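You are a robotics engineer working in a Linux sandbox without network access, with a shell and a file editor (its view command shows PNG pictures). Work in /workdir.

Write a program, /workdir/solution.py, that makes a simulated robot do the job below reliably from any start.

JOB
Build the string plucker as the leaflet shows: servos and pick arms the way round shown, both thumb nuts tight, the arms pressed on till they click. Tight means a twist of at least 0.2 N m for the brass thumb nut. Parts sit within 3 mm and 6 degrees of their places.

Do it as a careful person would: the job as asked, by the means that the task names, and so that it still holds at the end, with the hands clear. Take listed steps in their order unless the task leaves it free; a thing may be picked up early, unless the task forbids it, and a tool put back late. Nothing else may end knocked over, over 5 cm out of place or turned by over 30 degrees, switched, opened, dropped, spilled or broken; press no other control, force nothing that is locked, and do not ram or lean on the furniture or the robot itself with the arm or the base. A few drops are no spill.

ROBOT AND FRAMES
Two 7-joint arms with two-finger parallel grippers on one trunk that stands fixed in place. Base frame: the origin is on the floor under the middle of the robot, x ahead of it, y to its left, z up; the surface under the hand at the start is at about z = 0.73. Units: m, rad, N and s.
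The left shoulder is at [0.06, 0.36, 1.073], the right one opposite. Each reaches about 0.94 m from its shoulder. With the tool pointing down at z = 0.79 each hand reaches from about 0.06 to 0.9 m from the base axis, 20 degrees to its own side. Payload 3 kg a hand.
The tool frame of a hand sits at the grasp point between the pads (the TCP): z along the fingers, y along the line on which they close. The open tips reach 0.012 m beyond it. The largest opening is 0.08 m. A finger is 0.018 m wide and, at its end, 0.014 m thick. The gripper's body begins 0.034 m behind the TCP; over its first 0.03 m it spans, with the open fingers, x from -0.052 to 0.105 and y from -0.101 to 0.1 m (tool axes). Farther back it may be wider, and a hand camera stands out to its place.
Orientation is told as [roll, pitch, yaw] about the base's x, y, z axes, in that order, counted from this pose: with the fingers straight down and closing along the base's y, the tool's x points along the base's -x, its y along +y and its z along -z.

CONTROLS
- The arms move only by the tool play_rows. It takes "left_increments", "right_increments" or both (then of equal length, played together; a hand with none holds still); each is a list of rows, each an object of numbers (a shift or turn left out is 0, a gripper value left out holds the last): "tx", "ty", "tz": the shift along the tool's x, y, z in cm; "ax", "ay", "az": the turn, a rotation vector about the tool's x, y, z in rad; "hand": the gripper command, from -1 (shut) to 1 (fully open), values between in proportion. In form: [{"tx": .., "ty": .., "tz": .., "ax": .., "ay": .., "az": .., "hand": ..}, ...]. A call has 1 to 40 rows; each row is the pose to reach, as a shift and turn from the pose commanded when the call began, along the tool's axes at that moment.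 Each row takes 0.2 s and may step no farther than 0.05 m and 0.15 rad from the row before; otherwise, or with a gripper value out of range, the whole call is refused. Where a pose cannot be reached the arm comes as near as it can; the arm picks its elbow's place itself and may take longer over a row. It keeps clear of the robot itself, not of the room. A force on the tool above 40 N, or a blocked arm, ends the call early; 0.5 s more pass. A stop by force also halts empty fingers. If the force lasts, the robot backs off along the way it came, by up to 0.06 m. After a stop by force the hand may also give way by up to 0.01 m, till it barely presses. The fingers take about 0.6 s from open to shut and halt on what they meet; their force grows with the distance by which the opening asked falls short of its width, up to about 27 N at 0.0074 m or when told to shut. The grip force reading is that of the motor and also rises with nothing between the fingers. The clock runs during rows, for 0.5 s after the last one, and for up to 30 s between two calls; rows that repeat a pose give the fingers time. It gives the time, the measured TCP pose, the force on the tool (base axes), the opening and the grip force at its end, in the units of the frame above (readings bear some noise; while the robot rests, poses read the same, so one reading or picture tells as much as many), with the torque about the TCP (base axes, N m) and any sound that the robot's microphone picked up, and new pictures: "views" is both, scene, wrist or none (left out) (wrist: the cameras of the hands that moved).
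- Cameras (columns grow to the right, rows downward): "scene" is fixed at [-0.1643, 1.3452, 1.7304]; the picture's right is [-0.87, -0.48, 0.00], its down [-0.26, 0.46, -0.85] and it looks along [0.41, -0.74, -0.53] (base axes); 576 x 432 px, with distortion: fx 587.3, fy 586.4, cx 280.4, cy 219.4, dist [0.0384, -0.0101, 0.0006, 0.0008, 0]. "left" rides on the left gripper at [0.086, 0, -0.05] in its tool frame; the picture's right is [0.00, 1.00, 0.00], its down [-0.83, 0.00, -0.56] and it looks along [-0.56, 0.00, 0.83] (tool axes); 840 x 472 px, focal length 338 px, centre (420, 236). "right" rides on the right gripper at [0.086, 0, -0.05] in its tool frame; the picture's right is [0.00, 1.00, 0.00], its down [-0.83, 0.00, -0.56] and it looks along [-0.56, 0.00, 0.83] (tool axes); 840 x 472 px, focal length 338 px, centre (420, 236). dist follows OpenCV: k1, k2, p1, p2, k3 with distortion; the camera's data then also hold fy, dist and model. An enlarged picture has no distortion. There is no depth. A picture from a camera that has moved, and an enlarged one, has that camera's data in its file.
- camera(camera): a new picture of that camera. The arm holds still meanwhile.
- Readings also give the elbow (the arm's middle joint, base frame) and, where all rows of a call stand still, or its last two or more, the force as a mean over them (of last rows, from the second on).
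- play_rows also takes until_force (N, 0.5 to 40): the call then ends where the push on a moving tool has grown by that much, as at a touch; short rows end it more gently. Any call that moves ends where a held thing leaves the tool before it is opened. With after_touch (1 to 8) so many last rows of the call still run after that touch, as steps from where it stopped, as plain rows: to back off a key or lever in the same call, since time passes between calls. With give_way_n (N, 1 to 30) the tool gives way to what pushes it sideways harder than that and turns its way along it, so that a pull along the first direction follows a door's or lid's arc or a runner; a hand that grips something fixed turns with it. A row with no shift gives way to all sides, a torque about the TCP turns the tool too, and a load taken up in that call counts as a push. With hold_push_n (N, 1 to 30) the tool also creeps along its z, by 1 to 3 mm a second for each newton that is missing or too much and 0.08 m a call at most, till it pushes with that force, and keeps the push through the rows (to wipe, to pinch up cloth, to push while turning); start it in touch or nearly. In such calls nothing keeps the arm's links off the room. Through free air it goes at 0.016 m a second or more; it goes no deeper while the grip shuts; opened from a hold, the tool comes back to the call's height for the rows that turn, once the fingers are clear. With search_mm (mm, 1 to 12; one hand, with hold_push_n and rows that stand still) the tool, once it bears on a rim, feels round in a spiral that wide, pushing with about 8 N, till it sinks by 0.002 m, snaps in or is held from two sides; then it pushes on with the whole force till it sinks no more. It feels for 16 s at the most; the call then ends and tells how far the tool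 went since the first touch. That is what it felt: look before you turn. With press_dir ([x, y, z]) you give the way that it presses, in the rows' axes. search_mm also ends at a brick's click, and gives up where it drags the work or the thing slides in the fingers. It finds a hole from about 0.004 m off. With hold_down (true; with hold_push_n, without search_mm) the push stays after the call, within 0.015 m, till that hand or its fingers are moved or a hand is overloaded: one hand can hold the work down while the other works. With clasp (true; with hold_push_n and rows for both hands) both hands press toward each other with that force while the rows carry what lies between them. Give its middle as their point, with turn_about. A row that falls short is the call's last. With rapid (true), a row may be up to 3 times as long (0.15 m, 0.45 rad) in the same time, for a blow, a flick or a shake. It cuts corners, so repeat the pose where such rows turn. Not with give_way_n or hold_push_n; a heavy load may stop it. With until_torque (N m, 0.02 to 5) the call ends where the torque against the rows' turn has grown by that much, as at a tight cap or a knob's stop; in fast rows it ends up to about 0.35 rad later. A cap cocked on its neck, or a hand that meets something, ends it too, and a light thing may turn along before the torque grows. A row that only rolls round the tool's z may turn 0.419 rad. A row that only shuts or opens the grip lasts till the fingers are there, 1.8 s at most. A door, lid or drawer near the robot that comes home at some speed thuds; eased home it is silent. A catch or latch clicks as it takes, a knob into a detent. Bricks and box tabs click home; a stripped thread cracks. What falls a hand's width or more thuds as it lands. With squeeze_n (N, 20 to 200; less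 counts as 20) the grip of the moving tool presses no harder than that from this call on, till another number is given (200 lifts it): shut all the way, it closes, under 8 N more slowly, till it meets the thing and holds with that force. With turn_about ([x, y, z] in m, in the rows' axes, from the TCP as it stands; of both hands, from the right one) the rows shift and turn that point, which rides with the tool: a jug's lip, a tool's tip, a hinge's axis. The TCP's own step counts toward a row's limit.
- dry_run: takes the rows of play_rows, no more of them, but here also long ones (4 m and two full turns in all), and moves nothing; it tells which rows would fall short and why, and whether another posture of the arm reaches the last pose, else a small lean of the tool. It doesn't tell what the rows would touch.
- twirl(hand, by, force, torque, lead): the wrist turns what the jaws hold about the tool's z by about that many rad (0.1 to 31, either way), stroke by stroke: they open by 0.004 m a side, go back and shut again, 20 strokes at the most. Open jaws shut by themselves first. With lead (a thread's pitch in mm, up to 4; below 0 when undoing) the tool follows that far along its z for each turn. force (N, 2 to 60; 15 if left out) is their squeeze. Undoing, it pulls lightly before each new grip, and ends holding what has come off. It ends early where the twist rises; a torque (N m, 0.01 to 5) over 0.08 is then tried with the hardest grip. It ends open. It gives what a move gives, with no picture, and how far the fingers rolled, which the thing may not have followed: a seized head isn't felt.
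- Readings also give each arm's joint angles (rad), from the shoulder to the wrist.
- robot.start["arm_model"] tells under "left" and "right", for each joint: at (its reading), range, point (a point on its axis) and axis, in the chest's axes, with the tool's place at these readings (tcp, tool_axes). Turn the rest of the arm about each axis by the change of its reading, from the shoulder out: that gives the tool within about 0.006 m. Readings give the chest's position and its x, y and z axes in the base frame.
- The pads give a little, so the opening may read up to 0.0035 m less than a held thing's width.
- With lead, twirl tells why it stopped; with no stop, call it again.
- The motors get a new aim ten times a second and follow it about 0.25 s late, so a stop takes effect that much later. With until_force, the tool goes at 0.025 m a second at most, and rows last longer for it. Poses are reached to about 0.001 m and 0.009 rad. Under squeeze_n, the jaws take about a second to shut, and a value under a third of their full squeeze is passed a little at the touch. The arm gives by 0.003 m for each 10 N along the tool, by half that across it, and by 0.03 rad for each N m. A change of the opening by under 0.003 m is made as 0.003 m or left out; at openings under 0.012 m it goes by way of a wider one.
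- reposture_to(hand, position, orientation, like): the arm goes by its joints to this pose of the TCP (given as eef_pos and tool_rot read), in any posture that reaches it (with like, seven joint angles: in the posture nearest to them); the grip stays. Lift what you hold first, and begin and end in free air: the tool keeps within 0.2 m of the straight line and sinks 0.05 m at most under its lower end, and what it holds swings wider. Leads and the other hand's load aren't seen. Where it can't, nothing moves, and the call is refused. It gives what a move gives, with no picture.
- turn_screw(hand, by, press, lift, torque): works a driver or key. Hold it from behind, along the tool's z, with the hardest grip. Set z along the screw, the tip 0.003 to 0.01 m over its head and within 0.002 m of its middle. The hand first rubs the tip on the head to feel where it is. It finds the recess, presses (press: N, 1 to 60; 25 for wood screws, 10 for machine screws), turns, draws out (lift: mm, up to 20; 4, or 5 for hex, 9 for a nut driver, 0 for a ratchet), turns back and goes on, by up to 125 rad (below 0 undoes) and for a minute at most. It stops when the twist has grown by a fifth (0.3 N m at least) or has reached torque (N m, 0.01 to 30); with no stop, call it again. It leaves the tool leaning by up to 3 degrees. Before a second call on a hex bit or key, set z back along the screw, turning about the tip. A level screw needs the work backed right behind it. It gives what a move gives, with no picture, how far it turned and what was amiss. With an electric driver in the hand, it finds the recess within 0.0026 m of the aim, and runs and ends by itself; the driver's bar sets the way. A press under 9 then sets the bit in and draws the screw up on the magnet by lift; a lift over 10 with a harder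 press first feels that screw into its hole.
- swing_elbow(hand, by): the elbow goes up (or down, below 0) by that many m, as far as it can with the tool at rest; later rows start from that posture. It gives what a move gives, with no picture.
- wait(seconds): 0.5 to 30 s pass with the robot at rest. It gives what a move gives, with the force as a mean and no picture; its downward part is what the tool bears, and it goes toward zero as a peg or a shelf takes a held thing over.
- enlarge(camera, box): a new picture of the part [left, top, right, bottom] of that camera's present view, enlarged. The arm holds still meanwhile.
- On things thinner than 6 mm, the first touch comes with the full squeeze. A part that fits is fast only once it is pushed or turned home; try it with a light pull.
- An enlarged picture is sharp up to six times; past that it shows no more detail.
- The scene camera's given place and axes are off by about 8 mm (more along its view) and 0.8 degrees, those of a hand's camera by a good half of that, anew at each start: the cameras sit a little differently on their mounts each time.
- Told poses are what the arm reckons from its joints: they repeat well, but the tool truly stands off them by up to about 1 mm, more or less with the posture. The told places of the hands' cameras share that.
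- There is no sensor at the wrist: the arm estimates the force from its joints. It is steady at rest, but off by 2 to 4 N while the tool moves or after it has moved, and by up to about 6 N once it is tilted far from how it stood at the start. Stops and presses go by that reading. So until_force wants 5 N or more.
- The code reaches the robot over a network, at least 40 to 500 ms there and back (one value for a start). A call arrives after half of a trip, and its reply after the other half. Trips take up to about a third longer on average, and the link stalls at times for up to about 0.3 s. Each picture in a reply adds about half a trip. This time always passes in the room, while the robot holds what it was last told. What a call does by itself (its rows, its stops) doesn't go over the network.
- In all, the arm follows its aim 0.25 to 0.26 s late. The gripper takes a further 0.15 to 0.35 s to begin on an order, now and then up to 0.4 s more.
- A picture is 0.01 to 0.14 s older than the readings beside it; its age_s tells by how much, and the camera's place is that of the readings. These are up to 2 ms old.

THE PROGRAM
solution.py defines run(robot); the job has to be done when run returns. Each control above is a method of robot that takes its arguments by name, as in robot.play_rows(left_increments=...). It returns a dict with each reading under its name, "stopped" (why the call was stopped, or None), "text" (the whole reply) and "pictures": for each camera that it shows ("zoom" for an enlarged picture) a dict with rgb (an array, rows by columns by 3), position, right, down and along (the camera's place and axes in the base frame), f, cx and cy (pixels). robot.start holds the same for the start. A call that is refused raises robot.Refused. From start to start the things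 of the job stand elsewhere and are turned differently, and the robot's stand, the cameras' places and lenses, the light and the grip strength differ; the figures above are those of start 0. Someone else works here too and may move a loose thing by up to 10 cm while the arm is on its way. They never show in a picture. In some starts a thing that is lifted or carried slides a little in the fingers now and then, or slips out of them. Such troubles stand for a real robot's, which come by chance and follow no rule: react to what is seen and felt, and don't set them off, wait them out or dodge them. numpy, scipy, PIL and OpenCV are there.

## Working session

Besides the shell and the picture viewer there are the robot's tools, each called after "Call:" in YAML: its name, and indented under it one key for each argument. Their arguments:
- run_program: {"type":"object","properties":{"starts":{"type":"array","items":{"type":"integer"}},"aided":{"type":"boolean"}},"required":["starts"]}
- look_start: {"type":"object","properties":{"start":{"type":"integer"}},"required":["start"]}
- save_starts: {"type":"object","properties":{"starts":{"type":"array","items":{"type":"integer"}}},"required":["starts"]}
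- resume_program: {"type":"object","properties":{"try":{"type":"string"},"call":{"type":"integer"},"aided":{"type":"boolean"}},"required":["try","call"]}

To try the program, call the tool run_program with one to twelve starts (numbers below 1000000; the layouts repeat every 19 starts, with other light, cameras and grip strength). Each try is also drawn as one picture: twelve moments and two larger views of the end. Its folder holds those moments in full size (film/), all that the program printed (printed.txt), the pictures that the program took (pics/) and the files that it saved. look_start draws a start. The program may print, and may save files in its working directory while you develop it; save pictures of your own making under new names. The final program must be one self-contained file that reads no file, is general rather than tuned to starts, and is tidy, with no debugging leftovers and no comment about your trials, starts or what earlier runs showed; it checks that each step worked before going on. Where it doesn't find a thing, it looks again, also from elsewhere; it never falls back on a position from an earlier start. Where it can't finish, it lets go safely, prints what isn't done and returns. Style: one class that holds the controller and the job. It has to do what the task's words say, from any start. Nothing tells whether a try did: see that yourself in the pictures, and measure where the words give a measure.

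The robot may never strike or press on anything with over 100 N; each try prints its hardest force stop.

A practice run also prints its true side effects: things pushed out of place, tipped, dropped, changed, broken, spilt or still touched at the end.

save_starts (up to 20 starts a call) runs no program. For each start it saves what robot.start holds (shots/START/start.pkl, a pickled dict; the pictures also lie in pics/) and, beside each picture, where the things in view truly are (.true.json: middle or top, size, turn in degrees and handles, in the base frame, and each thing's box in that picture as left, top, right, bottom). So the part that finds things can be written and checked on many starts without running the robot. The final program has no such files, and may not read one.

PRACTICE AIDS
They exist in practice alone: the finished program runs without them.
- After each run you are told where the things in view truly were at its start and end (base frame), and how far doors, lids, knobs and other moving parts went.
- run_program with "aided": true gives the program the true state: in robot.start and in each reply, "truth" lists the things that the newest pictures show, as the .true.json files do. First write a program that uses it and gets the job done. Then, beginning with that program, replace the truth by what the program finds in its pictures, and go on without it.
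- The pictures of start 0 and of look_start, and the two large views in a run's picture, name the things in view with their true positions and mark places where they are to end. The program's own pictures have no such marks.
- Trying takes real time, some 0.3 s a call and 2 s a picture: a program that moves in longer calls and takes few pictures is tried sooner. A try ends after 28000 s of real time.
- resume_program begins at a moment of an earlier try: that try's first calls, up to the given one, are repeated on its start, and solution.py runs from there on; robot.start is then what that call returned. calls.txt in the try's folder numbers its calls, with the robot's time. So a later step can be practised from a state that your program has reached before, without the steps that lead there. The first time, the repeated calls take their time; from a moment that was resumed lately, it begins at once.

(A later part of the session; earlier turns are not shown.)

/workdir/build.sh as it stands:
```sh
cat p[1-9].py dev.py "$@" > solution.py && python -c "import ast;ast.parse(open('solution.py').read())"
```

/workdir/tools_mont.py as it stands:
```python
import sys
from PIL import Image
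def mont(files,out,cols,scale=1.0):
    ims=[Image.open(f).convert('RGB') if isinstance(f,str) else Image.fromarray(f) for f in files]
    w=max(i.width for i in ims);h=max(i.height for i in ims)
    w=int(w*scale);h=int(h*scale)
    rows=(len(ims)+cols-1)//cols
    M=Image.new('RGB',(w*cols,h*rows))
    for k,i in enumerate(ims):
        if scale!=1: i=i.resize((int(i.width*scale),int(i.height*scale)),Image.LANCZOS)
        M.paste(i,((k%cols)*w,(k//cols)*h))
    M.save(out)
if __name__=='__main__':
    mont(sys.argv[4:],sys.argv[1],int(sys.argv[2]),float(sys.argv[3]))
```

Call:
run_program:
  starts: [300,301,302,303,304,305,306,307,308,309,310,311]

```text
start 300: the program ran to its end; ended at 1784 s after 666 calls; force stops 0; side effects: none; picture: runs/039_start300/film.png
truly, at the start (base frame, m): plucker frame middle [0.741, 0.024, 0.753], turned -92.0 degrees; clamp plate middle [0.859, -0.015, 0.737], turned -86.0 degrees; mini servo middle [0.451, 0.153, 0.749], turned 102.0 degrees; mini servo middle [0.637, 0.122, 0.749], turned 137.0 degrees; mini servo middle [0.583, -0.035, 0.749], turned -71.0 degrees; mini servo middle [0.624, 0.262, 0.749], turned 5.0 degrees; mini servo middle [0.845, 0.235, 0.749], turned 84.0 degrees; mini servo middle [0.79, 0.221, 0.749], turned 80.0 degrees; pick arm middle [0.645, -0.026, 0.743], turned 57.0 degrees; pick arm middle [0.553, -0.169, 0.743], turned 61.0 degrees; pick arm middle [0.82, -0.292, 0.743], turned 95.0 degrees; pick arm middle [0.896, -0.255, 0.743], turned -1.0 degrees; pick arm middle [0.579, 0.144, 0.743], turned -49.0 degrees; pick arm middle [0.728, -0.253, 0.743], turned -55.0 degrees; brass thumb nut middle [0.689, 0.23, 0.737], turned -103.0 degrees; brass thumb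 nut middle [0.793, -0.227, 0.737], turned 139.0 degrees
truly, at the end (base frame, m): plucker frame middle [0.74, 0.024, 0.753], turned -92.0 degrees; clamp plate middle [0.742, 0.025, 0.764], turned -92.0 degrees; mini servo middle [0.759, 0.038, 0.758], turned -92.0 degrees; mini servo middle [0.727, 0.039, 0.758], turned -92.0 degrees; mini servo middle [0.767, -0.028, 0.758], turned -92.0 degrees; mini servo middle [0.751, 0.104, 0.758], turned -92.0 degrees; mini servo middle [0.736, -0.028, 0.758], turned -92.0 degrees; mini servo middle [0.719, 0.105, 0.758], turned -92.0 degrees; pick arm middle [0.735, -0.048, 0.785], turned -92.0 degrees; pick arm middle [0.719, 0.085, 0.785], turned -92.0 degrees; pick arm middle [0.727, 0.019, 0.785], turned -92.0 degrees; pick arm middle [0.766, -0.049, 0.785], turned -92.0 degrees; pick arm middle [0.75, 0.084, 0.785], turned -92.0 degrees; pick arm middle [0.758, 0.018, 0.785], turned -92.0 degrees; brass thumb nut middle [0.747, 0.15, 0.769], turned 66.0 degrees; brass thumb nut middle [0.738, -0.102, 0.769], turned -121.0 degrees
The plucker is built.

start 301: the program ran to its end; ended at 2132 s after 854 calls; force stops 0; side effects: none; picture: runs/039_start301/film.png
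truly, at the start (base frame, m): plucker frame middle [0.63, -0.056, 0.753], turned 91.0 degrees; clamp plate middle [0.757, -0.113, 0.737], turned -91.0 degrees; mini servo middle [0.669, 0.24, 0.749], turned 140.0 degrees; mini servo middle [0.581, 0.204, 0.749], turned 130.0 degrees; mini servo middle [0.745, 0.196, 0.749], turned 159.0 degrees; mini servo middle [0.643, 0.331, 0.749], turned -87.0 degrees; mini servo middle [0.587, 0.145, 0.749], turned -39.0 degrees; mini servo middle [0.705, 0.306, 0.749], turned -101.0 degrees; pick arm middle [0.675, -0.329, 0.743], turned 6.0 degrees; pick arm middle [0.606, -0.267, 0.743], turned -122.0 degrees; pick arm middle [0.517, 0.034, 0.743], turned -102.0 degrees; pick arm middle [0.539, -0.355, 0.743], turned -97.0 degrees; pick arm middle [0.461, -0.096, 0.743], turned -163.0 degrees; pick arm middle [0.531, -0.064, 0.743], turned -178.0 degrees; brass thumb nut middle [0.743, 0.127, 0.737], turned -1.0 degrees; brass thumb nut middle [0.798, -0.346, 0.737], turned -148.0 degrees
truly, at the end (base frame, m): plucker frame middle [0.63, -0.057, 0.753], turned 91.0 degrees; clamp plate middle [0.628, -0.058, 0.764], turned 91.0 degrees; mini servo middle [0.612, -0.072, 0.758], turned 91.0 degrees; mini servo middle [0.633, -0.006, 0.758], turned 91.0 degrees; mini servo middle [0.624, -0.137, 0.758], turned 91.0 degrees; mini servo middle [0.601, -0.006, 0.758], turned 91.0 degrees; mini servo middle [0.655, -0.137, 0.758], turned 91.0 degrees; mini servo middle [0.644, -0.071, 0.758], turned 91.0 degrees; pick arm middle [0.655, -0.116, 0.785], turned 91.0 degrees; pick arm middle [0.644, -0.051, 0.785], turned 90.0 degrees; pick arm middle [0.632, 0.015, 0.785], turned 91.0 degrees; pick arm middle [0.601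, 0.015, 0.785], turned 91.0 degrees; pick arm middle [0.623, -0.117, 0.785], turned 90.0 degrees; pick arm middle [0.612, -0.051, 0.785], turned 91.0 degrees; brass thumb nut middle [0.626, 0.069, 0.769], turned 172.0 degrees; brass thumb nut middle [0.629, -0.183, 0.769], turned 22.0 degrees
Setback: the left hand was held up: stopped in row 6 (left hand): the held thing left the tool; the commanded pose is now the measured one.
Setback: the right hand was held up: stopped in row 15 (right hand): the held thing left the tool; the commanded pose is now the measured one.
Setback: the plate part slipped.
Setback: the green part slipped.
The plucker is built.

start 302: the program ran to its end; ended at 1627 s after 722 calls; force stops 0; side effects: none; picture: runs/039_start302/film.png
truly, at the start (base frame, m): plucker frame middle [0.717, 0.132, 0.753], turned -91.0 degrees; clamp plate middle [0.825, 0.11, 0.737], turned -90.0 degrees; mini servo middle [0.57, 0.141, 0.749], turned 116.0 degrees; mini servo middle [0.809, 0.402, 0.749], turned 172.0 degrees; mini servo middle [0.705, 0.454, 0.749], turned 175.0 degrees; mini servo middle [0.79, 0.34, 0.749], turned 123.0 degrees; mini servo middle [0.554, 0.305, 0.749], turned 104.0 degrees; mini servo middle [0.509, 0.37, 0.749], turned 166.0 degrees; pick arm middle [0.619, 0.177, 0.743], turned 91.0 degrees; pick arm middle [0.782, -0.079, 0.743], turned 65.0 degrees; pick arm middle [0.691, -0.06, 0.743], turned -145.0 degrees; pick arm middle [0.602, 0.016, 0.743], turned 38.0 degrees; pick arm middle [0.665, -0.149, 0.743], turned -127.0 degrees; pick arm middle [0.593, -0.104, 0.743], turned 157.0 degrees; brass thumb nut middle [0.503, 0.077, 0.737], turned -62.0 degrees; brass thumb nut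 middle [0.668, -0.278, 0.737], turned 0.0 degrees
truly, at the end (base frame, m): plucker frame middle [0.717, 0.132, 0.753], turned -92.0 degrees; clamp plate middle [0.72, 0.133, 0.764], turned -92.0 degrees; mini servo middle [0.705, 0.147, 0.758], turned -91.0 degrees; mini servo middle [0.736, 0.146, 0.758], turned -91.0 degrees; mini servo middle [0.714, 0.08, 0.758], turned -92.0 degrees; mini servo middle [0.745, 0.08, 0.758], turned -92.0 degrees; pick arm middle [0.704, 0.126, 0.785], turned -91.0 degrees; pick arm middle [0.713, 0.06, 0.785], turned -92.0 degrees; pick arm middle [0.745, 0.059, 0.785], turned -91.0 degrees; pick arm middle [0.736, 0.126, 0.785], turned -92.0 degrees; brass thumb nut middle [0.717, 0.006, 0.769], turned -80.0 degrees; purple plug middle [0.633, 0.56, 0.735], turned 90.0 degrees
Setback: the left hand was held up: stopped in row 7 (left hand): the held thing left the tool; the commanded pose is now the measured one.
Setback: the left hand was held up: stopped in row 5 (left hand): the held thing left the tool; the commanded pose is now the measured one.
The plucker is built.

start 303: the program ran to its end; ended at 1322 s after 606 calls; force stops 0; side effects: none; picture: runs/039_start303/film.png
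truly, at the start (base frame, m): plucker frame middle [0.555, -0.108, 0.753], turned 177.0 degrees; clamp plate middle [0.775, -0.04, 0.737], turned -90.0 degrees; mini servo middle [0.452, 0.015, 0.749], turned -7.0 degrees; mini servo middle [0.745, 0.282, 0.749], turned -45.0 degrees; mini servo middle [0.584, 0.062, 0.749], turned 139.0 degrees; mini servo middle [0.636, 0.376, 0.749], turned 171.0 degrees; mini servo middle [0.714, 0.222, 0.749], turned 7.0 degrees; mini servo middle [0.588, 0.012, 0.749], turned -15.0 degrees; pick arm middle [0.746, -0.26, 0.743], turned 117.0 degrees; pick arm middle [0.69, 0.027, 0.743], turned 7.0 degrees; pick arm middle [0.534, -0.204, 0.743], turned 36.0 degrees; pick arm middle [0.612, -0.279, 0.743], turned -28.0 degrees; pick arm middle [0.803, -0.287, 0.743], turned 117.0 degrees; pick arm middle [0.683, -0.283, 0.743], turned 52.0 degrees; brass thumb nut middle [0.375, 0.081, 0.737], turned 76.0 degrees; brass thumb nut middle [0.595, -0.228, 0.737], turned -127.0 degrees
truly, at the end (base frame, m): plucker frame middle [0.555, -0.109, 0.753], turned 177.0 degrees; clamp plate middle [0.555, -0.111, 0.764], turned 177.0 degrees; mini servo middle [0.504, -0.104, 0.758], turned 177.0 degrees; mini servo middle [0.502, -0.135, 0.758], turned 177.0 degrees; mini servo middle [0.635, -0.121, 0.758], turned 177.0 degrees; mini servo middle [0.568, -0.128, 0.758], turned 177.0 degrees; mini servo middle [0.57, -0.097, 0.758], turned 177.0 degrees; mini servo middle [0.636, -0.089, 0.758], turned 177.0 degrees; pick arm middle [0.549, -0.096, 0.785], turned 177.0 degrees; pick arm middle [0.616, -0.088, 0.785], turned 176.0 degrees; pick arm middle [0.483, -0.103, 0.785], turned 177.0 degrees; pick arm middle [0.615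, -0.12, 0.785], turned 177.0 degrees; pick arm middle [0.482, -0.134, 0.785], turned 177.0 degrees; pick arm middle [0.548, -0.127, 0.785], turned 177.0 degrees; brass thumb nut middle [0.429, -0.106, 0.769], turned 145.0 degrees; brass thumb nut middle [0.681, -0.118, 0.769], turned 126.0 degrees
The plucker is built.

start 304: the program ran to its end; ended at 1809 s after 685 calls; force stops 0; side effects: none; picture: runs/039_start304/film.png
truly, at the start (base frame, m): plucker frame middle [0.645, 0.105, 0.753], turned -83.0 degrees; clamp plate middle [0.775, 0.11, 0.737], turned -90.0 degrees; mini servo middle [0.516, 0.178, 0.749], turned -1.0 degrees; mini servo middle [0.511, 0.398, 0.749], turned 42.0 degrees; mini servo middle [0.439, 0.143, 0.749], turned 69.0 degrees; mini servo middle [0.782, 0.307, 0.749], turned -139.0 degrees; mini servo middle [0.6, 0.351, 0.749], turned 83.0 degrees; mini servo middle [0.678, 0.441, 0.749], turned 127.0 degrees; pick arm middle [0.529, -0.128, 0.743], turned 66.0 degrees; pick arm middle [0.704, -0.117, 0.743], turned 108.0 degrees; pick arm middle [0.61, -0.109, 0.743], turned -137.0 degrees; pick arm middle [0.795, -0.077, 0.743], turned 65.0 degrees; pick arm middle [0.44, 0.074, 0.743], turned 98.0 degrees; pick arm middle [0.781, -0.21, 0.743], turned -73.0 degrees; brass thumb nut middle [0.507, 0.082, 0.737], turned 149.0 degrees; brass thumb nut middle [0.67, -0.273, 0.737], turned -21.0 degrees
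truly, at the end (base frame, m): plucker frame middle [0.636, 0.104, 0.753], turned -86.0 degrees; clamp plate middle [0.638, 0.104, 0.764], turned -86.0 degrees; mini servo middle [0.607, 0.182, 0.758], turned -86.0 degrees; mini servo middle [0.669, 0.054, 0.758], turned -86.0 degrees; mini servo middle [0.622, 0.116, 0.758], turned -86.0 degrees; mini servo middle [0.638, 0.052, 0.758], turned -86.0 degrees; mini servo middle [0.654, 0.119, 0.758], turned -86.0 degrees; mini servo middle [0.638, 0.184, 0.758], turned -86.0 degrees; pick arm middle [0.624, 0.096, 0.785], turned -86.0 degrees; pick arm middle [0.639, 0.032, 0.785], turned -85.0 degrees; pick arm middle [0.609, 0.162, 0.785], turned -86.0 degrees; pick arm middle [0.671, 0.034, 0.785], turned -86.0 degrees; pick arm middle [0.655, 0.099, 0.785], turned -86.0 degrees; pick arm middle [0.64, 0.164, 0.785], turned -86.0 degrees; brass thumb nut middle [0.63, 0.23, 0.769], turned -102.0 degrees; brass thumb nut middle [0.648, -0.022, 0.769], turned 132.0 degrees
Setback: the orange part does not sit right.
The plucker is built.

start 305: the program ran to its end; ended at 1404 s after 610 calls; force stops 0; side effects: none; picture: runs/039_start305/film.png
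truly, at the start (base frame, m): plucker frame middle [0.681, 0.094, 0.753], turned 86.0 degrees; clamp plate middle [0.812, 0.013, 0.737], turned -87.0 degrees; mini servo middle [0.736, 0.327, 0.749], turned -167.0 degrees; mini servo middle [0.513, 0.332, 0.749], turned 132.0 degrees; mini servo middle [0.584, 0.285, 0.749], turned -14.0 degrees; mini servo middle [0.766, 0.255, 0.749], turned -83.0 degrees; mini servo middle [0.486, -0.028, 0.749], turned 81.0 degrees; mini servo middle [0.715, 0.381, 0.749], turned -141.0 degrees; pick arm middle [0.529, -0.116, 0.743], turned -172.0 degrees; pick arm middle [0.438, -0.16, 0.743], turned 123.0 degrees; pick arm middle [0.657, -0.32, 0.743], turned -152.0 degrees; pick arm middle [0.65, -0.188, 0.743], turned 67.0 degrees; pick arm middle [0.641, -0.269, 0.743], turned -88.0 degrees; pick arm middle [0.75, -0.302, 0.743], turned -18.0 degrees; brass thumb nut middle [0.627, -0.11, 0.737], turned 74.0 degrees; brass thumb nut middle [0.771, -0.191, 0.737], turned -149.0 degrees
truly, at the end (base frame, m): plucker frame middle [0.68, 0.091, 0.753], turned 86.0 degrees; clamp plate middle [0.677, 0.091, 0.764], turned 86.0 degrees; mini servo middle [0.667, 0.012, 0.758], turned 87.0 degrees; mini servo middle [0.654, 0.145, 0.758], turned 86.0 degrees; mini servo middle [0.698, 0.01, 0.758], turned 87.0 degrees; mini servo middle [0.692, 0.077, 0.758], turned 86.0 degrees; mini servo middle [0.685, 0.143, 0.758], turned 87.0 degrees; mini servo middle [0.661, 0.079, 0.758], turned 87.0 degrees; pick arm middle [0.7, 0.03, 0.785], turned 86.0 degrees; pick arm middle [0.693, 0.097, 0.785], turned 86.0 degrees; pick arm middle [0.687, 0.163, 0.785], turned 87.0 degrees; pick arm middle [0.668, 0.032, 0.785], turned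 87.0 degrees; pick arm middle [0.655, 0.166, 0.785], turned 87.0 degrees; pick arm middle [0.662, 0.099, 0.785], turned 86.0 degrees; brass thumb nut middle [0.669, -0.034, 0.769], turned -62.0 degrees; brass thumb nut middle [0.684, 0.217, 0.769], turned -29.0 degrees
The plucker is built.

start 306: the program ran to its end; ended at 1680 s after 665 calls; force stops 0; side effects: none; picture: runs/039_start306/film.png
truly, at the start (base frame, m): plucker frame middle [0.639, -0.068, 0.753], turned -88.0 degrees; clamp plate middle [0.767, -0.001, 0.737], turned -90.0 degrees; mini servo middle [0.7, 0.227, 0.749], turned -118.0 degrees; mini servo middle [0.617, 0.147, 0.749], turned -72.0 degrees; mini servo middle [0.659, 0.164, 0.749], turned 102.0 degrees; mini servo middle [0.535, 0.108, 0.749], turned 176.0 degrees; mini servo middle [0.499, -0.085, 0.749], turned -90.0 degrees; mini servo middle [0.662, 0.328, 0.749], turned -43.0 degrees; pick arm middle [0.528, -0.194, 0.743], turned 100.0 degrees; pick arm middle [0.444, -0.303, 0.743], turned -141.0 degrees; pick arm middle [0.496, -0.015, 0.743], turned 135.0 degrees; pick arm middle [0.651, -0.324, 0.743], turned -103.0 degrees; pick arm middle [0.516, -0.138, 0.743], turned 167.0 degrees; pick arm middle [0.803, -0.176, 0.743], turned 97.0 degrees; brass thumb nut middle [0.601, 0.212, 0.737], turned 90.0 degrees; brass thumb nut middle [0.502, -0.33, 0.737], turned 164.0 degrees
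truly, at the end (base frame, m): plucker frame middle [0.639, -0.068, 0.753], turned -89.0 degrees; clamp plate middle [0.642, -0.067, 0.764], turned -89.0 degrees; mini servo middle [0.638, -0.12, 0.758], turned -89.0 degrees; mini servo middle [0.67, -0.119, 0.758], turned -89.0 degrees; mini servo middle [0.626, -0.054, 0.758], turned -89.0 degrees; mini servo middle [0.646, 0.012, 0.758], turned -89.0 degrees; mini servo middle [0.658, -0.053, 0.758], turned -89.0 degrees; mini servo middle [0.614, 0.012, 0.758], turned -89.0 degrees; pick arm middle [0.639, -0.14, 0.785], turned -89.0 degrees; pick arm middle [0.627, -0.074, 0.785], turned -89.0 degrees; pick arm middle [0.615, -0.009, 0.785], turned -89.0 degrees; pick arm middle [0.646, -0.008, 0.785], turned -89.0 degrees; pick arm middle [0.658, -0.074, 0.785], turned -89.0 degrees; pick arm middle [0.67, -0.139, 0.785], turned -89.0 degrees; brass thumb nut middle [0.64, 0.058, 0.769], turned -70.0 degrees; brass thumb nut middle [0.645, -0.194, 0.769], turned 80.0 degrees
Setback: the right hand was held up: stopped in row 5 (right hand): the held thing left the tool; the commanded pose is now the measured one.
Setback: the left hand was held up: stopped in row 11 (left hand): the held thing left the tool; the commanded pose is now the measured one.
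The plucker is built.

start 307: the program ran to its end; ended at 1668 s after 664 calls; force stops 0; side effects: none; picture: runs/039_start307/film.png
truly, at the start (base frame, m): plucker frame middle [0.666, 0.094, 0.753], turned 0.0 degrees; clamp plate middle [0.871, 0.09, 0.737], turned -91.0 degrees; mini servo middle [0.567, 0.268, 0.749], turned -15.0 degrees; mini servo middle [0.753, 0.289, 0.749], turned -144.0 degrees; mini servo middle [0.778, 0.218, 0.749], turned 66.0 degrees; mini servo middle [0.922, 0.367, 0.749], turned 149.0 degrees; mini servo middle [0.75, 0.386, 0.749], turned -133.0 degrees; mini servo middle [0.63, 0.248, 0.749], turned 132.0 degrees; pick arm middle [0.64, -0.103, 0.743], turned 72.0 degrees; pick arm middle [0.585, -0.145, 0.743], turned 17.0 degrees; pick arm middle [0.534, 0.005, 0.743], turned 40.0 degrees; pick arm middle [0.692, -0.096, 0.743], turned -143.0 degrees; pick arm middle [0.783, -0.102, 0.743], turned 180.0 degrees; pick arm middle [0.858, -0.302, 0.743], turned 86.0 degrees; brass thumb nut middle [0.831, 0.271, 0.737], turned -113.0 degrees; brass thumb nut middle [0.731, -0.022, 0.737], turned 37.0 degrees
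truly, at the end (base frame, m): plucker frame middle [0.666, 0.095, 0.753], turned -1.0 degrees; clamp plate middle [0.666, 0.097, 0.764], turned -1.0 degrees; mini servo middle [0.719, 0.123, 0.758], turned -1.0 degrees; mini servo middle [0.586, 0.072, 0.758], turned 0.0 degrees; mini servo middle [0.586, 0.103, 0.758], turned 0.0 degrees; mini servo middle [0.719, 0.092, 0.758], turned -1.0 degrees; mini servo middle [0.653, 0.082, 0.758], turned 0.0 degrees; mini servo middle [0.653, 0.114, 0.758], turned 0.0 degrees; pick arm middle [0.739, 0.091, 0.785], turned -1.0 degrees; pick arm middle [0.673, 0.082, 0.785], turned 0.0 degrees; pick arm middle [0.606, 0.072, 0.785], turned -1.0 degrees; pick arm middle [0.607, 0.103, 0.785], turned -1.0 degrees; pick arm middle [0.673, 0.113, 0.785], turned 0.0 degrees; pick arm middle [0.739, 0.123, 0.785], turned 0.0 degrees; brass thumb nut middle [0.792, 0.097, 0.769], turned 130.0 degrees; brass thumb nut middle [0.54, 0.099, 0.769], turned -5.0 degrees
The plucker is built.

start 308: the program ran to its end; ended at 1426 s after 651 calls; force stops 0; side effects: none; picture: runs/039_start308/film.png
truly, at the start (base frame, m): plucker frame middle [0.684, 0.004, 0.753], turned 85.0 degrees; clamp plate middle [0.821, 0.01, 0.737], turned -93.0 degrees; mini servo middle [0.701, 0.227, 0.749], turned -172.0 degrees; mini servo middle [0.538, -0.046, 0.749], turned 172.0 degrees; mini servo middle [0.491, 0.132, 0.749], turned 50.0 degrees; mini servo middle [0.787, 0.205, 0.749], turned -34.0 degrees; mini servo middle [0.59, 0.204, 0.749], turned -148.0 degrees; mini servo middle [0.566, 0.282, 0.749], turned 42.0 degrees; pick arm middle [0.779, -0.243, 0.743], turned -26.0 degrees; pick arm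 middle [0.823, -0.18, 0.743], turned 121.0 degrees; pick arm middle [0.69, -0.31, 0.743], turned -122.0 degrees; pick arm middle [0.632, -0.206, 0.743], turned 23.0 degrees; pick arm middle [0.502, -0.149, 0.743], turned 142.0 degrees; pick arm middle [0.664, -0.381, 0.743], turned 19.0 degrees; brass thumb nut middle [0.803, 0.306, 0.737], turned 94.0 degrees; brass thumb nut middle [0.563, -0.125, 0.737], turned -47.0 degrees
truly, at the end (base frame, m): plucker frame middle [0.683, 0.004, 0.753], turned 85.0 degrees; clamp plate middle [0.681, 0.004, 0.764], turned 85.0 degrees; mini servo middle [0.669, -0.075, 0.758], turned 85.0 degrees; mini servo middle [0.7, -0.077, 0.758], turned 85.0 degrees; mini servo middle [0.664, -0.008, 0.758], turned 85.0 degrees; mini servo middle [0.695, -0.011, 0.758], turned 85.0 degrees; mini servo middle [0.659, 0.058, 0.758], turned 85.0 degrees; mini servo middle [0.691, 0.055, 0.758], turned 85.0 degrees; pick arm middle [0.702, -0.057, 0.785], turned 85.0 degrees; pick arm middle [0.697, 0.009, 0.785], turned 85.0 degrees; pick arm middle [0.692, 0.075, 0.785], turned 85.0 degrees; pick arm middle [0.666, 0.012, 0.785], turned 85.0 degrees; pick arm middle [0.671, -0.055, 0.785], turned 85.0 degrees; pick arm middle [0.661, 0.078, 0.785], turned 85.0 degrees; brass thumb nut middle [0.691, 0.13, 0.769], turned -165.0 degrees; brass thumb nut middle [0.67, -0.121, 0.769], turned -175.0 degrees
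The plucker is built.

start 309: the program ran to its end; ended at 1929 s after 789 calls; force stops 0; side effects: none; picture: runs/039_start309/film.png
truly, at the start (base frame, m): plucker frame middle [0.739, -0.12, 0.753], turned -96.0 degrees; clamp plate middle [0.873, 0.036, 0.737], turned -89.0 degrees; mini servo middle [0.563, 0.017, 0.749], turned -70.0 degrees; mini servo middle [0.85, 0.244, 0.749], turned 61.0 degrees; mini servo middle [0.641, 0.296, 0.749], turned 104.0 degrees; mini servo middle [0.798, 0.391, 0.749], turned 36.0 degrees; mini servo middle [0.639, 0.169, 0.749], turned 30.0 degrees; mini servo middle [0.771, 0.253, 0.749], turned 60.0 degrees; pick arm middle [0.762, 0.161, 0.743], turned -160.0 degrees; pick arm middle [0.602, -0.083, 0.743], turned 148.0 degrees; pick arm middle [0.601, -0.204, 0.743], turned -47.0 degrees; pick arm middle [0.842, -0.262, 0.743], turned 77.0 degrees; pick arm middle [0.929, -0.204, 0.743], turned 92.0 degrees; pick arm middle [0.731, 0.077, 0.743], turned -10.0 degrees; brass thumb nut middle [0.706, 0.44, 0.737], turned 92.0 degrees; brass thumb nut middle [0.664, 0.095, 0.737], turned 151.0 degrees
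truly, at the end (base frame, m): plucker frame middle [0.736, -0.121, 0.753], turned -96.0 degrees; clamp plate middle [0.738, -0.121, 0.764], turned -96.0 degrees; mini servo middle [0.753, -0.042, 0.758], turned -96.0 degrees; mini servo middle [0.728, -0.172, 0.758], turned -96.0 degrees; mini servo middle [0.721, -0.038, 0.758], turned -96.0 degrees; mini servo middle [0.725, -0.105, 0.758], turned -96.0 degrees; mini servo middle [0.756, -0.109, 0.758], turned -96.0 degrees; mini servo middle [0.759, -0.175, 0.758], turned -96.0 degrees; pick arm middle [0.726, -0.192, 0.785], turned -96.0 degrees; pick arm middle [0.719, -0.059, 0.785], turned -96.0 degrees; pick arm middle [0.723, -0.125, 0.785], turned -96.0 degrees; pick arm middle [0.754, -0.129, 0.785], turned -97.0 degrees; pick arm middle [0.757, -0.196, 0.785], turned -96.0 degrees; pick arm middle [0.75, -0.062, 0.785], turned -97.0 degrees; brass thumb nut middle [0.753, 0.004, 0.769], turned -161.0 degrees; brass thumb nut middle [0.725, -0.246, 0.769], turned 9.0 degrees
Setback: the left hand was held up: stopped in row 24 (left hand): the held thing left the tool; the commanded pose is now the measured one.
Setback: the right hand was held up: stopped in row 22 (right hand): the held thing left the tool; the commanded pose is now the measured one.
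The plucker is built.

start 310: the program ran to its end; ended at 1518 s after 669 calls; force stops 1, the hardest at 40 N; side effects: none; picture: runs/039_start310/film.png
truly, at the start (base frame, m): plucker frame middle [0.521, -0.033, 0.753], turned -34.0 degrees; clamp plate middle [0.763, -0.05, 0.737], turned -96.0 degrees; mini servo middle [0.787, 0.138, 0.749], turned 119.0 degrees; mini servo middle [0.657, 0.142, 0.749], turned -145.0 degrees; mini servo middle [0.868, 0.226, 0.749], turned 76.0 degrees; mini servo middle [0.696, 0.217, 0.749], turned 173.0 degrees; mini servo middle [0.514, 0.203, 0.749], turned -160.0 degrees; mini servo middle [0.418, 0.204, 0.749], turned 127.0 degrees; pick arm middle [0.691, -0.238, 0.743], turned 43.0 degrees; pick arm middle [0.611, -0.188, 0.743], turned 21.0 degrees; pick arm middle [0.454, -0.345, 0.743], turned -156.0 degrees; pick arm middle [0.49, -0.211, 0.743], turned 74.0 degrees; pick arm middle [0.54, -0.367, 0.743], turned 66.0 degrees; pick arm middle [0.739, -0.315, 0.743], turned 85.0 degrees; brass thumb nut middle [0.627, 0.196, 0.737], turned 139.0 degrees; brass thumb nut middle [0.632, -0.381, 0.737], turned 6.0 degrees
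truly, at the end (base frame, m): plucker frame middle [0.52, -0.033, 0.753], turned -34.0 degrees; clamp plate middle [0.521, -0.031, 0.764], turned -34.0 degrees; mini servo middle [0.458, 0.018, 0.758], turned -34.0 degrees; mini servo middle [0.58, -0.038, 0.758], turned -34.0 degrees; mini servo middle [0.562, -0.064, 0.758], turned -34.0 degrees; mini servo middle [0.441, -0.008, 0.758], turned -33.0 degrees; mini servo middle [0.501, -0.036, 0.758], turned -34.0 degrees; mini servo middle [0.519, -0.01, 0.758], turned -33.0 degrees; pick arm middle [0.458, -0.019, 0.785], turned -34.0 degrees; pick arm middle [0.518, -0.047, 0.785], turned -33.0 degrees; pick arm middle [0.579, -0.075, 0.785], turned -34.0 degrees; pick arm middle [0.536, -0.021, 0.785], turned -33.0 degrees; pick arm middle [0.596, -0.049, 0.785], turned -34.0 degrees; pick arm middle [0.475, 0.007, 0.785], turned -34.0 degrees; brass thumb nut middle [0.417, 0.039, 0.769], turned -52.0 degrees; brass thumb nut middle [0.627, -0.101, 0.769], turned 46.0 degrees
Setback: the left hand was held up: stopped in row 7 (left hand): the held thing left the tool; the commanded pose is now the measured one.
The plucker is built.

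start 311: the program ran to its end; ended at 1553 s after 647 calls; force stops 1, the hardest at 40 N; side effects: none; picture: runs/039_start311/film.png
truly, at the start (base frame, m): plucker frame middle [0.496, 0.098, 0.753], turned -168.0 degrees; clamp plate middle [0.742, 0.094, 0.737], turned -90.0 degrees; mini servo middle [0.635, 0.22, 0.749], turned 14.0 degrees; mini servo middle [0.627, 0.32, 0.749], turned 145.0 degrees; mini servo middle [0.454, 0.286, 0.749], turned 144.0 degrees; mini servo middle [0.512, 0.356, 0.749], turned -175.0 degrees; mini servo middle [0.797, 0.332, 0.749], turned 4.0 degrees; mini servo middle [0.683, 0.474, 0.749], turned 140.0 degrees; pick arm middle [0.656, -0.162, 0.743], turned 14.0 degrees; pick arm middle [0.579, -0.314, 0.743], turned 84.0 degrees; pick arm middle [0.627, -0.099, 0.743], turned -22.0 degrees; pick arm middle [0.587, -0.217, 0.743], turned 57.0 degrees; pick arm middle [0.604, -0.044, 0.743], turned 154.0 degrees; pick arm middle [0.743, -0.136, 0.743], turned 91.0 degrees; brass thumb nut middle [0.594, 0.268, 0.737], turned 98.0 degrees; brass thumb nut middle [0.699, -0.21, 0.737], turned -103.0 degrees
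truly, at the end (base frame, m): plucker frame middle [0.496, 0.098, 0.753], turned -168.0 degrees; clamp plate middle [0.497, 0.096, 0.764], turned -168.0 degrees; mini servo middle [0.445, 0.09, 0.758], turned -168.0 degrees; mini servo middle [0.451, 0.06, 0.758], turned -168.0 degrees; mini servo middle [0.576, 0.107, 0.758], turned -168.0 degrees; mini servo middle [0.514, 0.083, 0.758], turned -168.0 degrees; mini servo middle [0.507, 0.114, 0.758], turned -168.0 degrees; mini servo middle [0.57, 0.138, 0.758], turned -168.0 degrees; pick arm middle [0.425, 0.086, 0.785], turned -169.0 degrees; pick arm middle [0.487, 0.11, 0.785], turned -169.0 degrees; pick arm middle [0.55, 0.133, 0.785], turned -168.0 degrees; pick arm middle [0.494, 0.079, 0.785], turned -169.0 degrees; pick arm middle [0.556, 0.103, 0.785], turned -169.0 degrees; pick arm middle [0.431, 0.055, 0.785], turned -168.0 degrees; brass thumb nut middle [0.62, 0.121, 0.769], turned 76.0 degrees; brass thumb nut middle [0.373, 0.07, 0.769], turned 34.0 degrees
The plucker is built.
```

View /workdir/runs/039_start302/film.png

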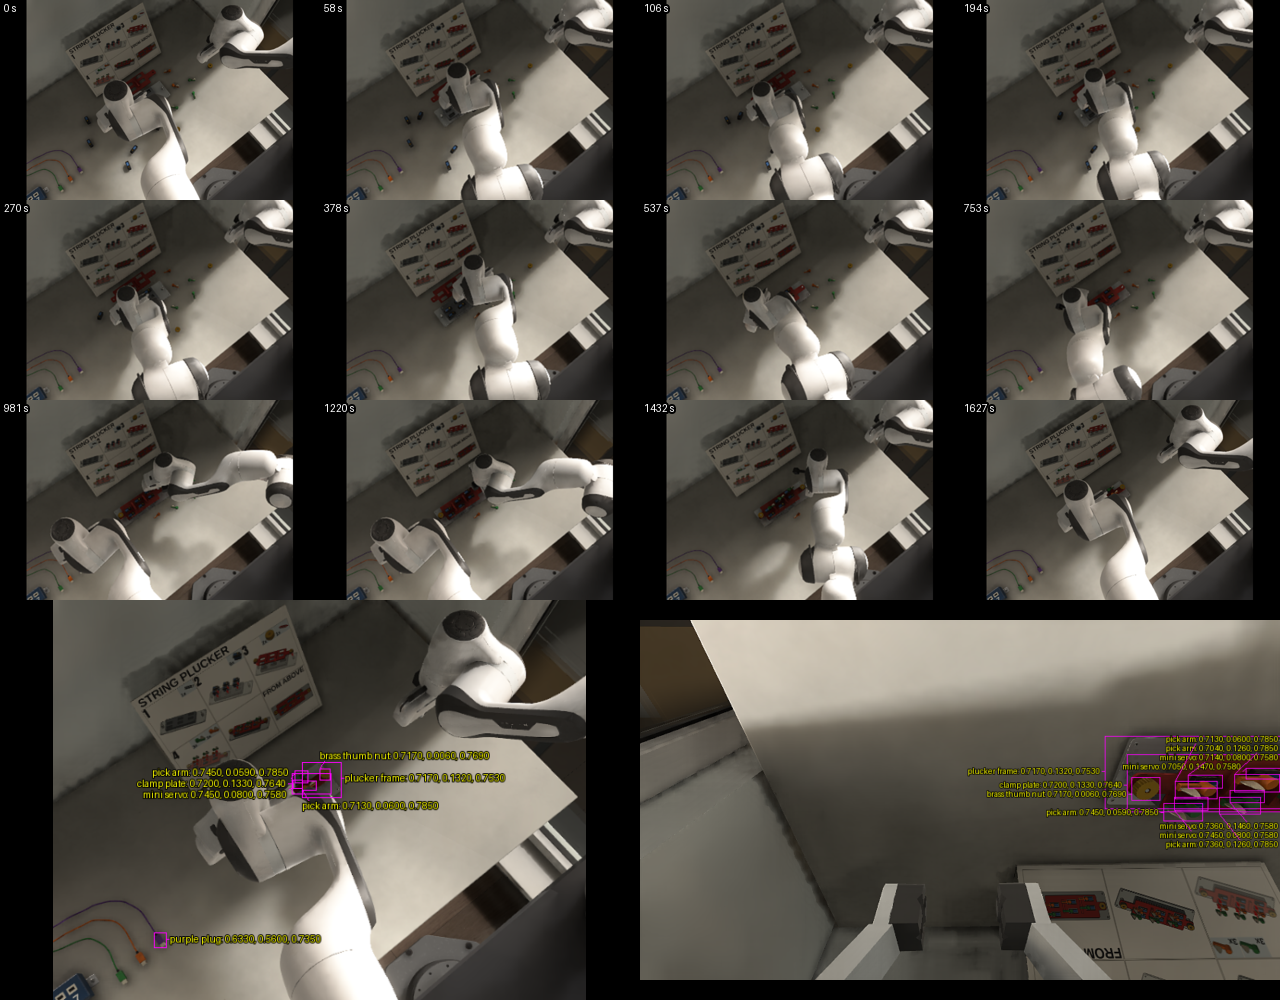

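```bash
cd /workdir; cp solution.py final_039.py; for r in 310 311; do grep -v 'play_rows$\|enlarge$\|swing_elbow$' runs/039_start$r/calls.txt | head -5; done; ls runs/039_start302/pics | tail -8; head -c 600 runs/039_start302/pics/$(ls runs/039_start302/pics | grep json | tail -1)
```

```text
757_left.json
757_left.png
761_zoom.json
761_zoom.png
770_left.json
770_left.png
778_left.json
778_left.png
{"position": [0.7158, 0.1603, 0.8892], "right": [0.9996, -0.0301, -0.0049], "down": [-0.0221, -0.8281, 0.5602], "along": [-0.0209, -0.5598, -0.8284], "f": 337.6, "cx": 420.0, "cy": 236.0, "age_s": 0.025}
```

```bash
cd /workdir && ls runs/039_start302/film && python - <<'E'
import glob,numpy as np
from PIL import Image
from tools_mont import mont
F=sorted(glob.glob('runs/039_start302/film/*'))
F=[f for f in F if Image.open(f).size==Image.open(F[0]).size]
c=lambda f: np.array(Image.open(f).convert('RGB').crop((0,292,249,432)).resize((840,472),Image.LANCZOS))
g=lambda f: (255*(np.array(Image.open(f).convert('RGB'))/255.)**.6).astype('uint8')
mont([g('runs/039_start302/pics/778_left.png'),g('runs/039_start302/pics/757_left.png'),c(F[0]),c(F[-1])],'v/a.png',2,0.85); print(F[0],F[-1])
E
```

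```text
00_0s.png
01_58s.png
02_106s.png
03_194s.png
04_270s.png
05_378s.png
06_537s.png
07_753s.png
08_981s.png
09_1220s.png
10_1432s.png
11_1627s.png
runs/039_start302/film/00_0s.png runs/039_start302/film/11_1627s.png
```

View /workdir/v/a.png

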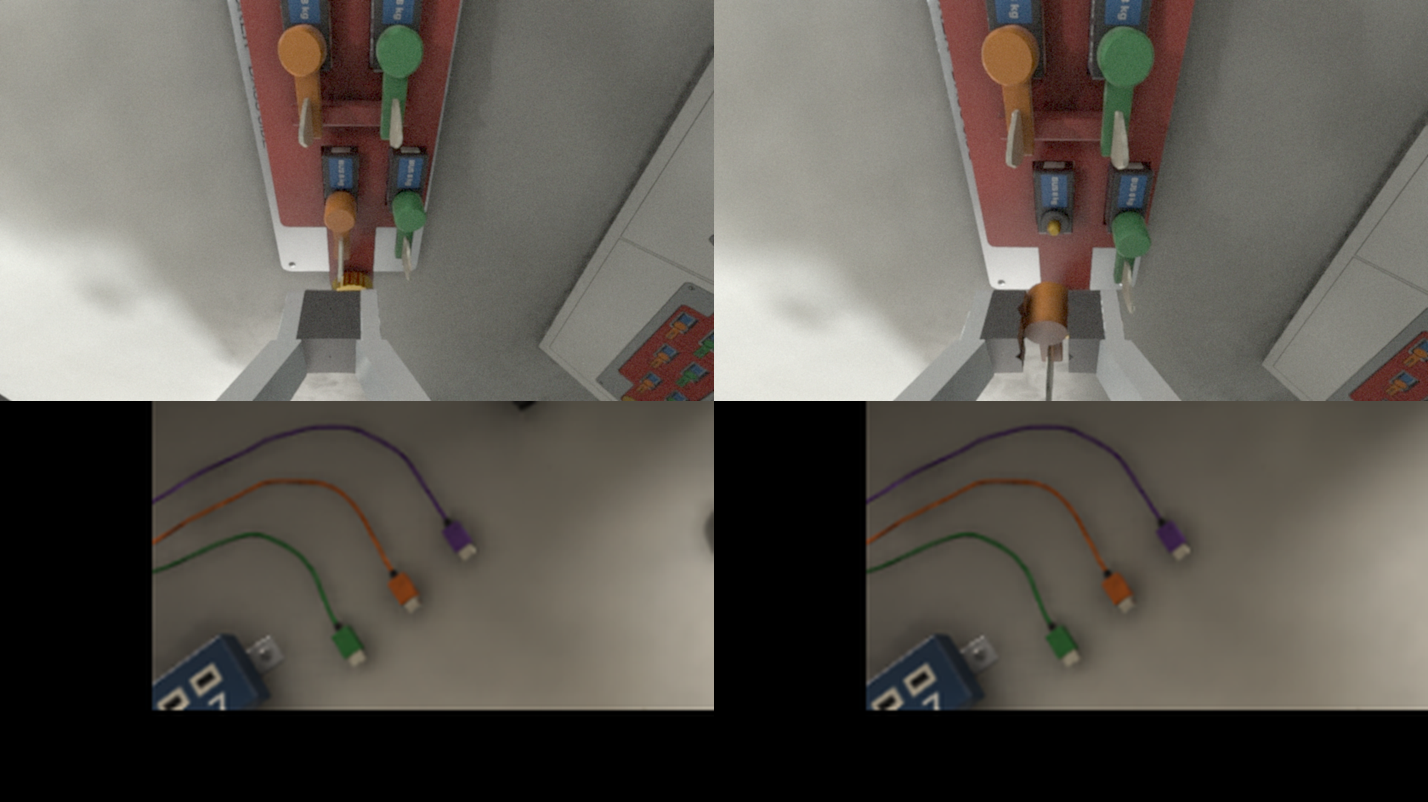

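```bash
cd /workdir && sh build.sh
```

```text
(no output)
```

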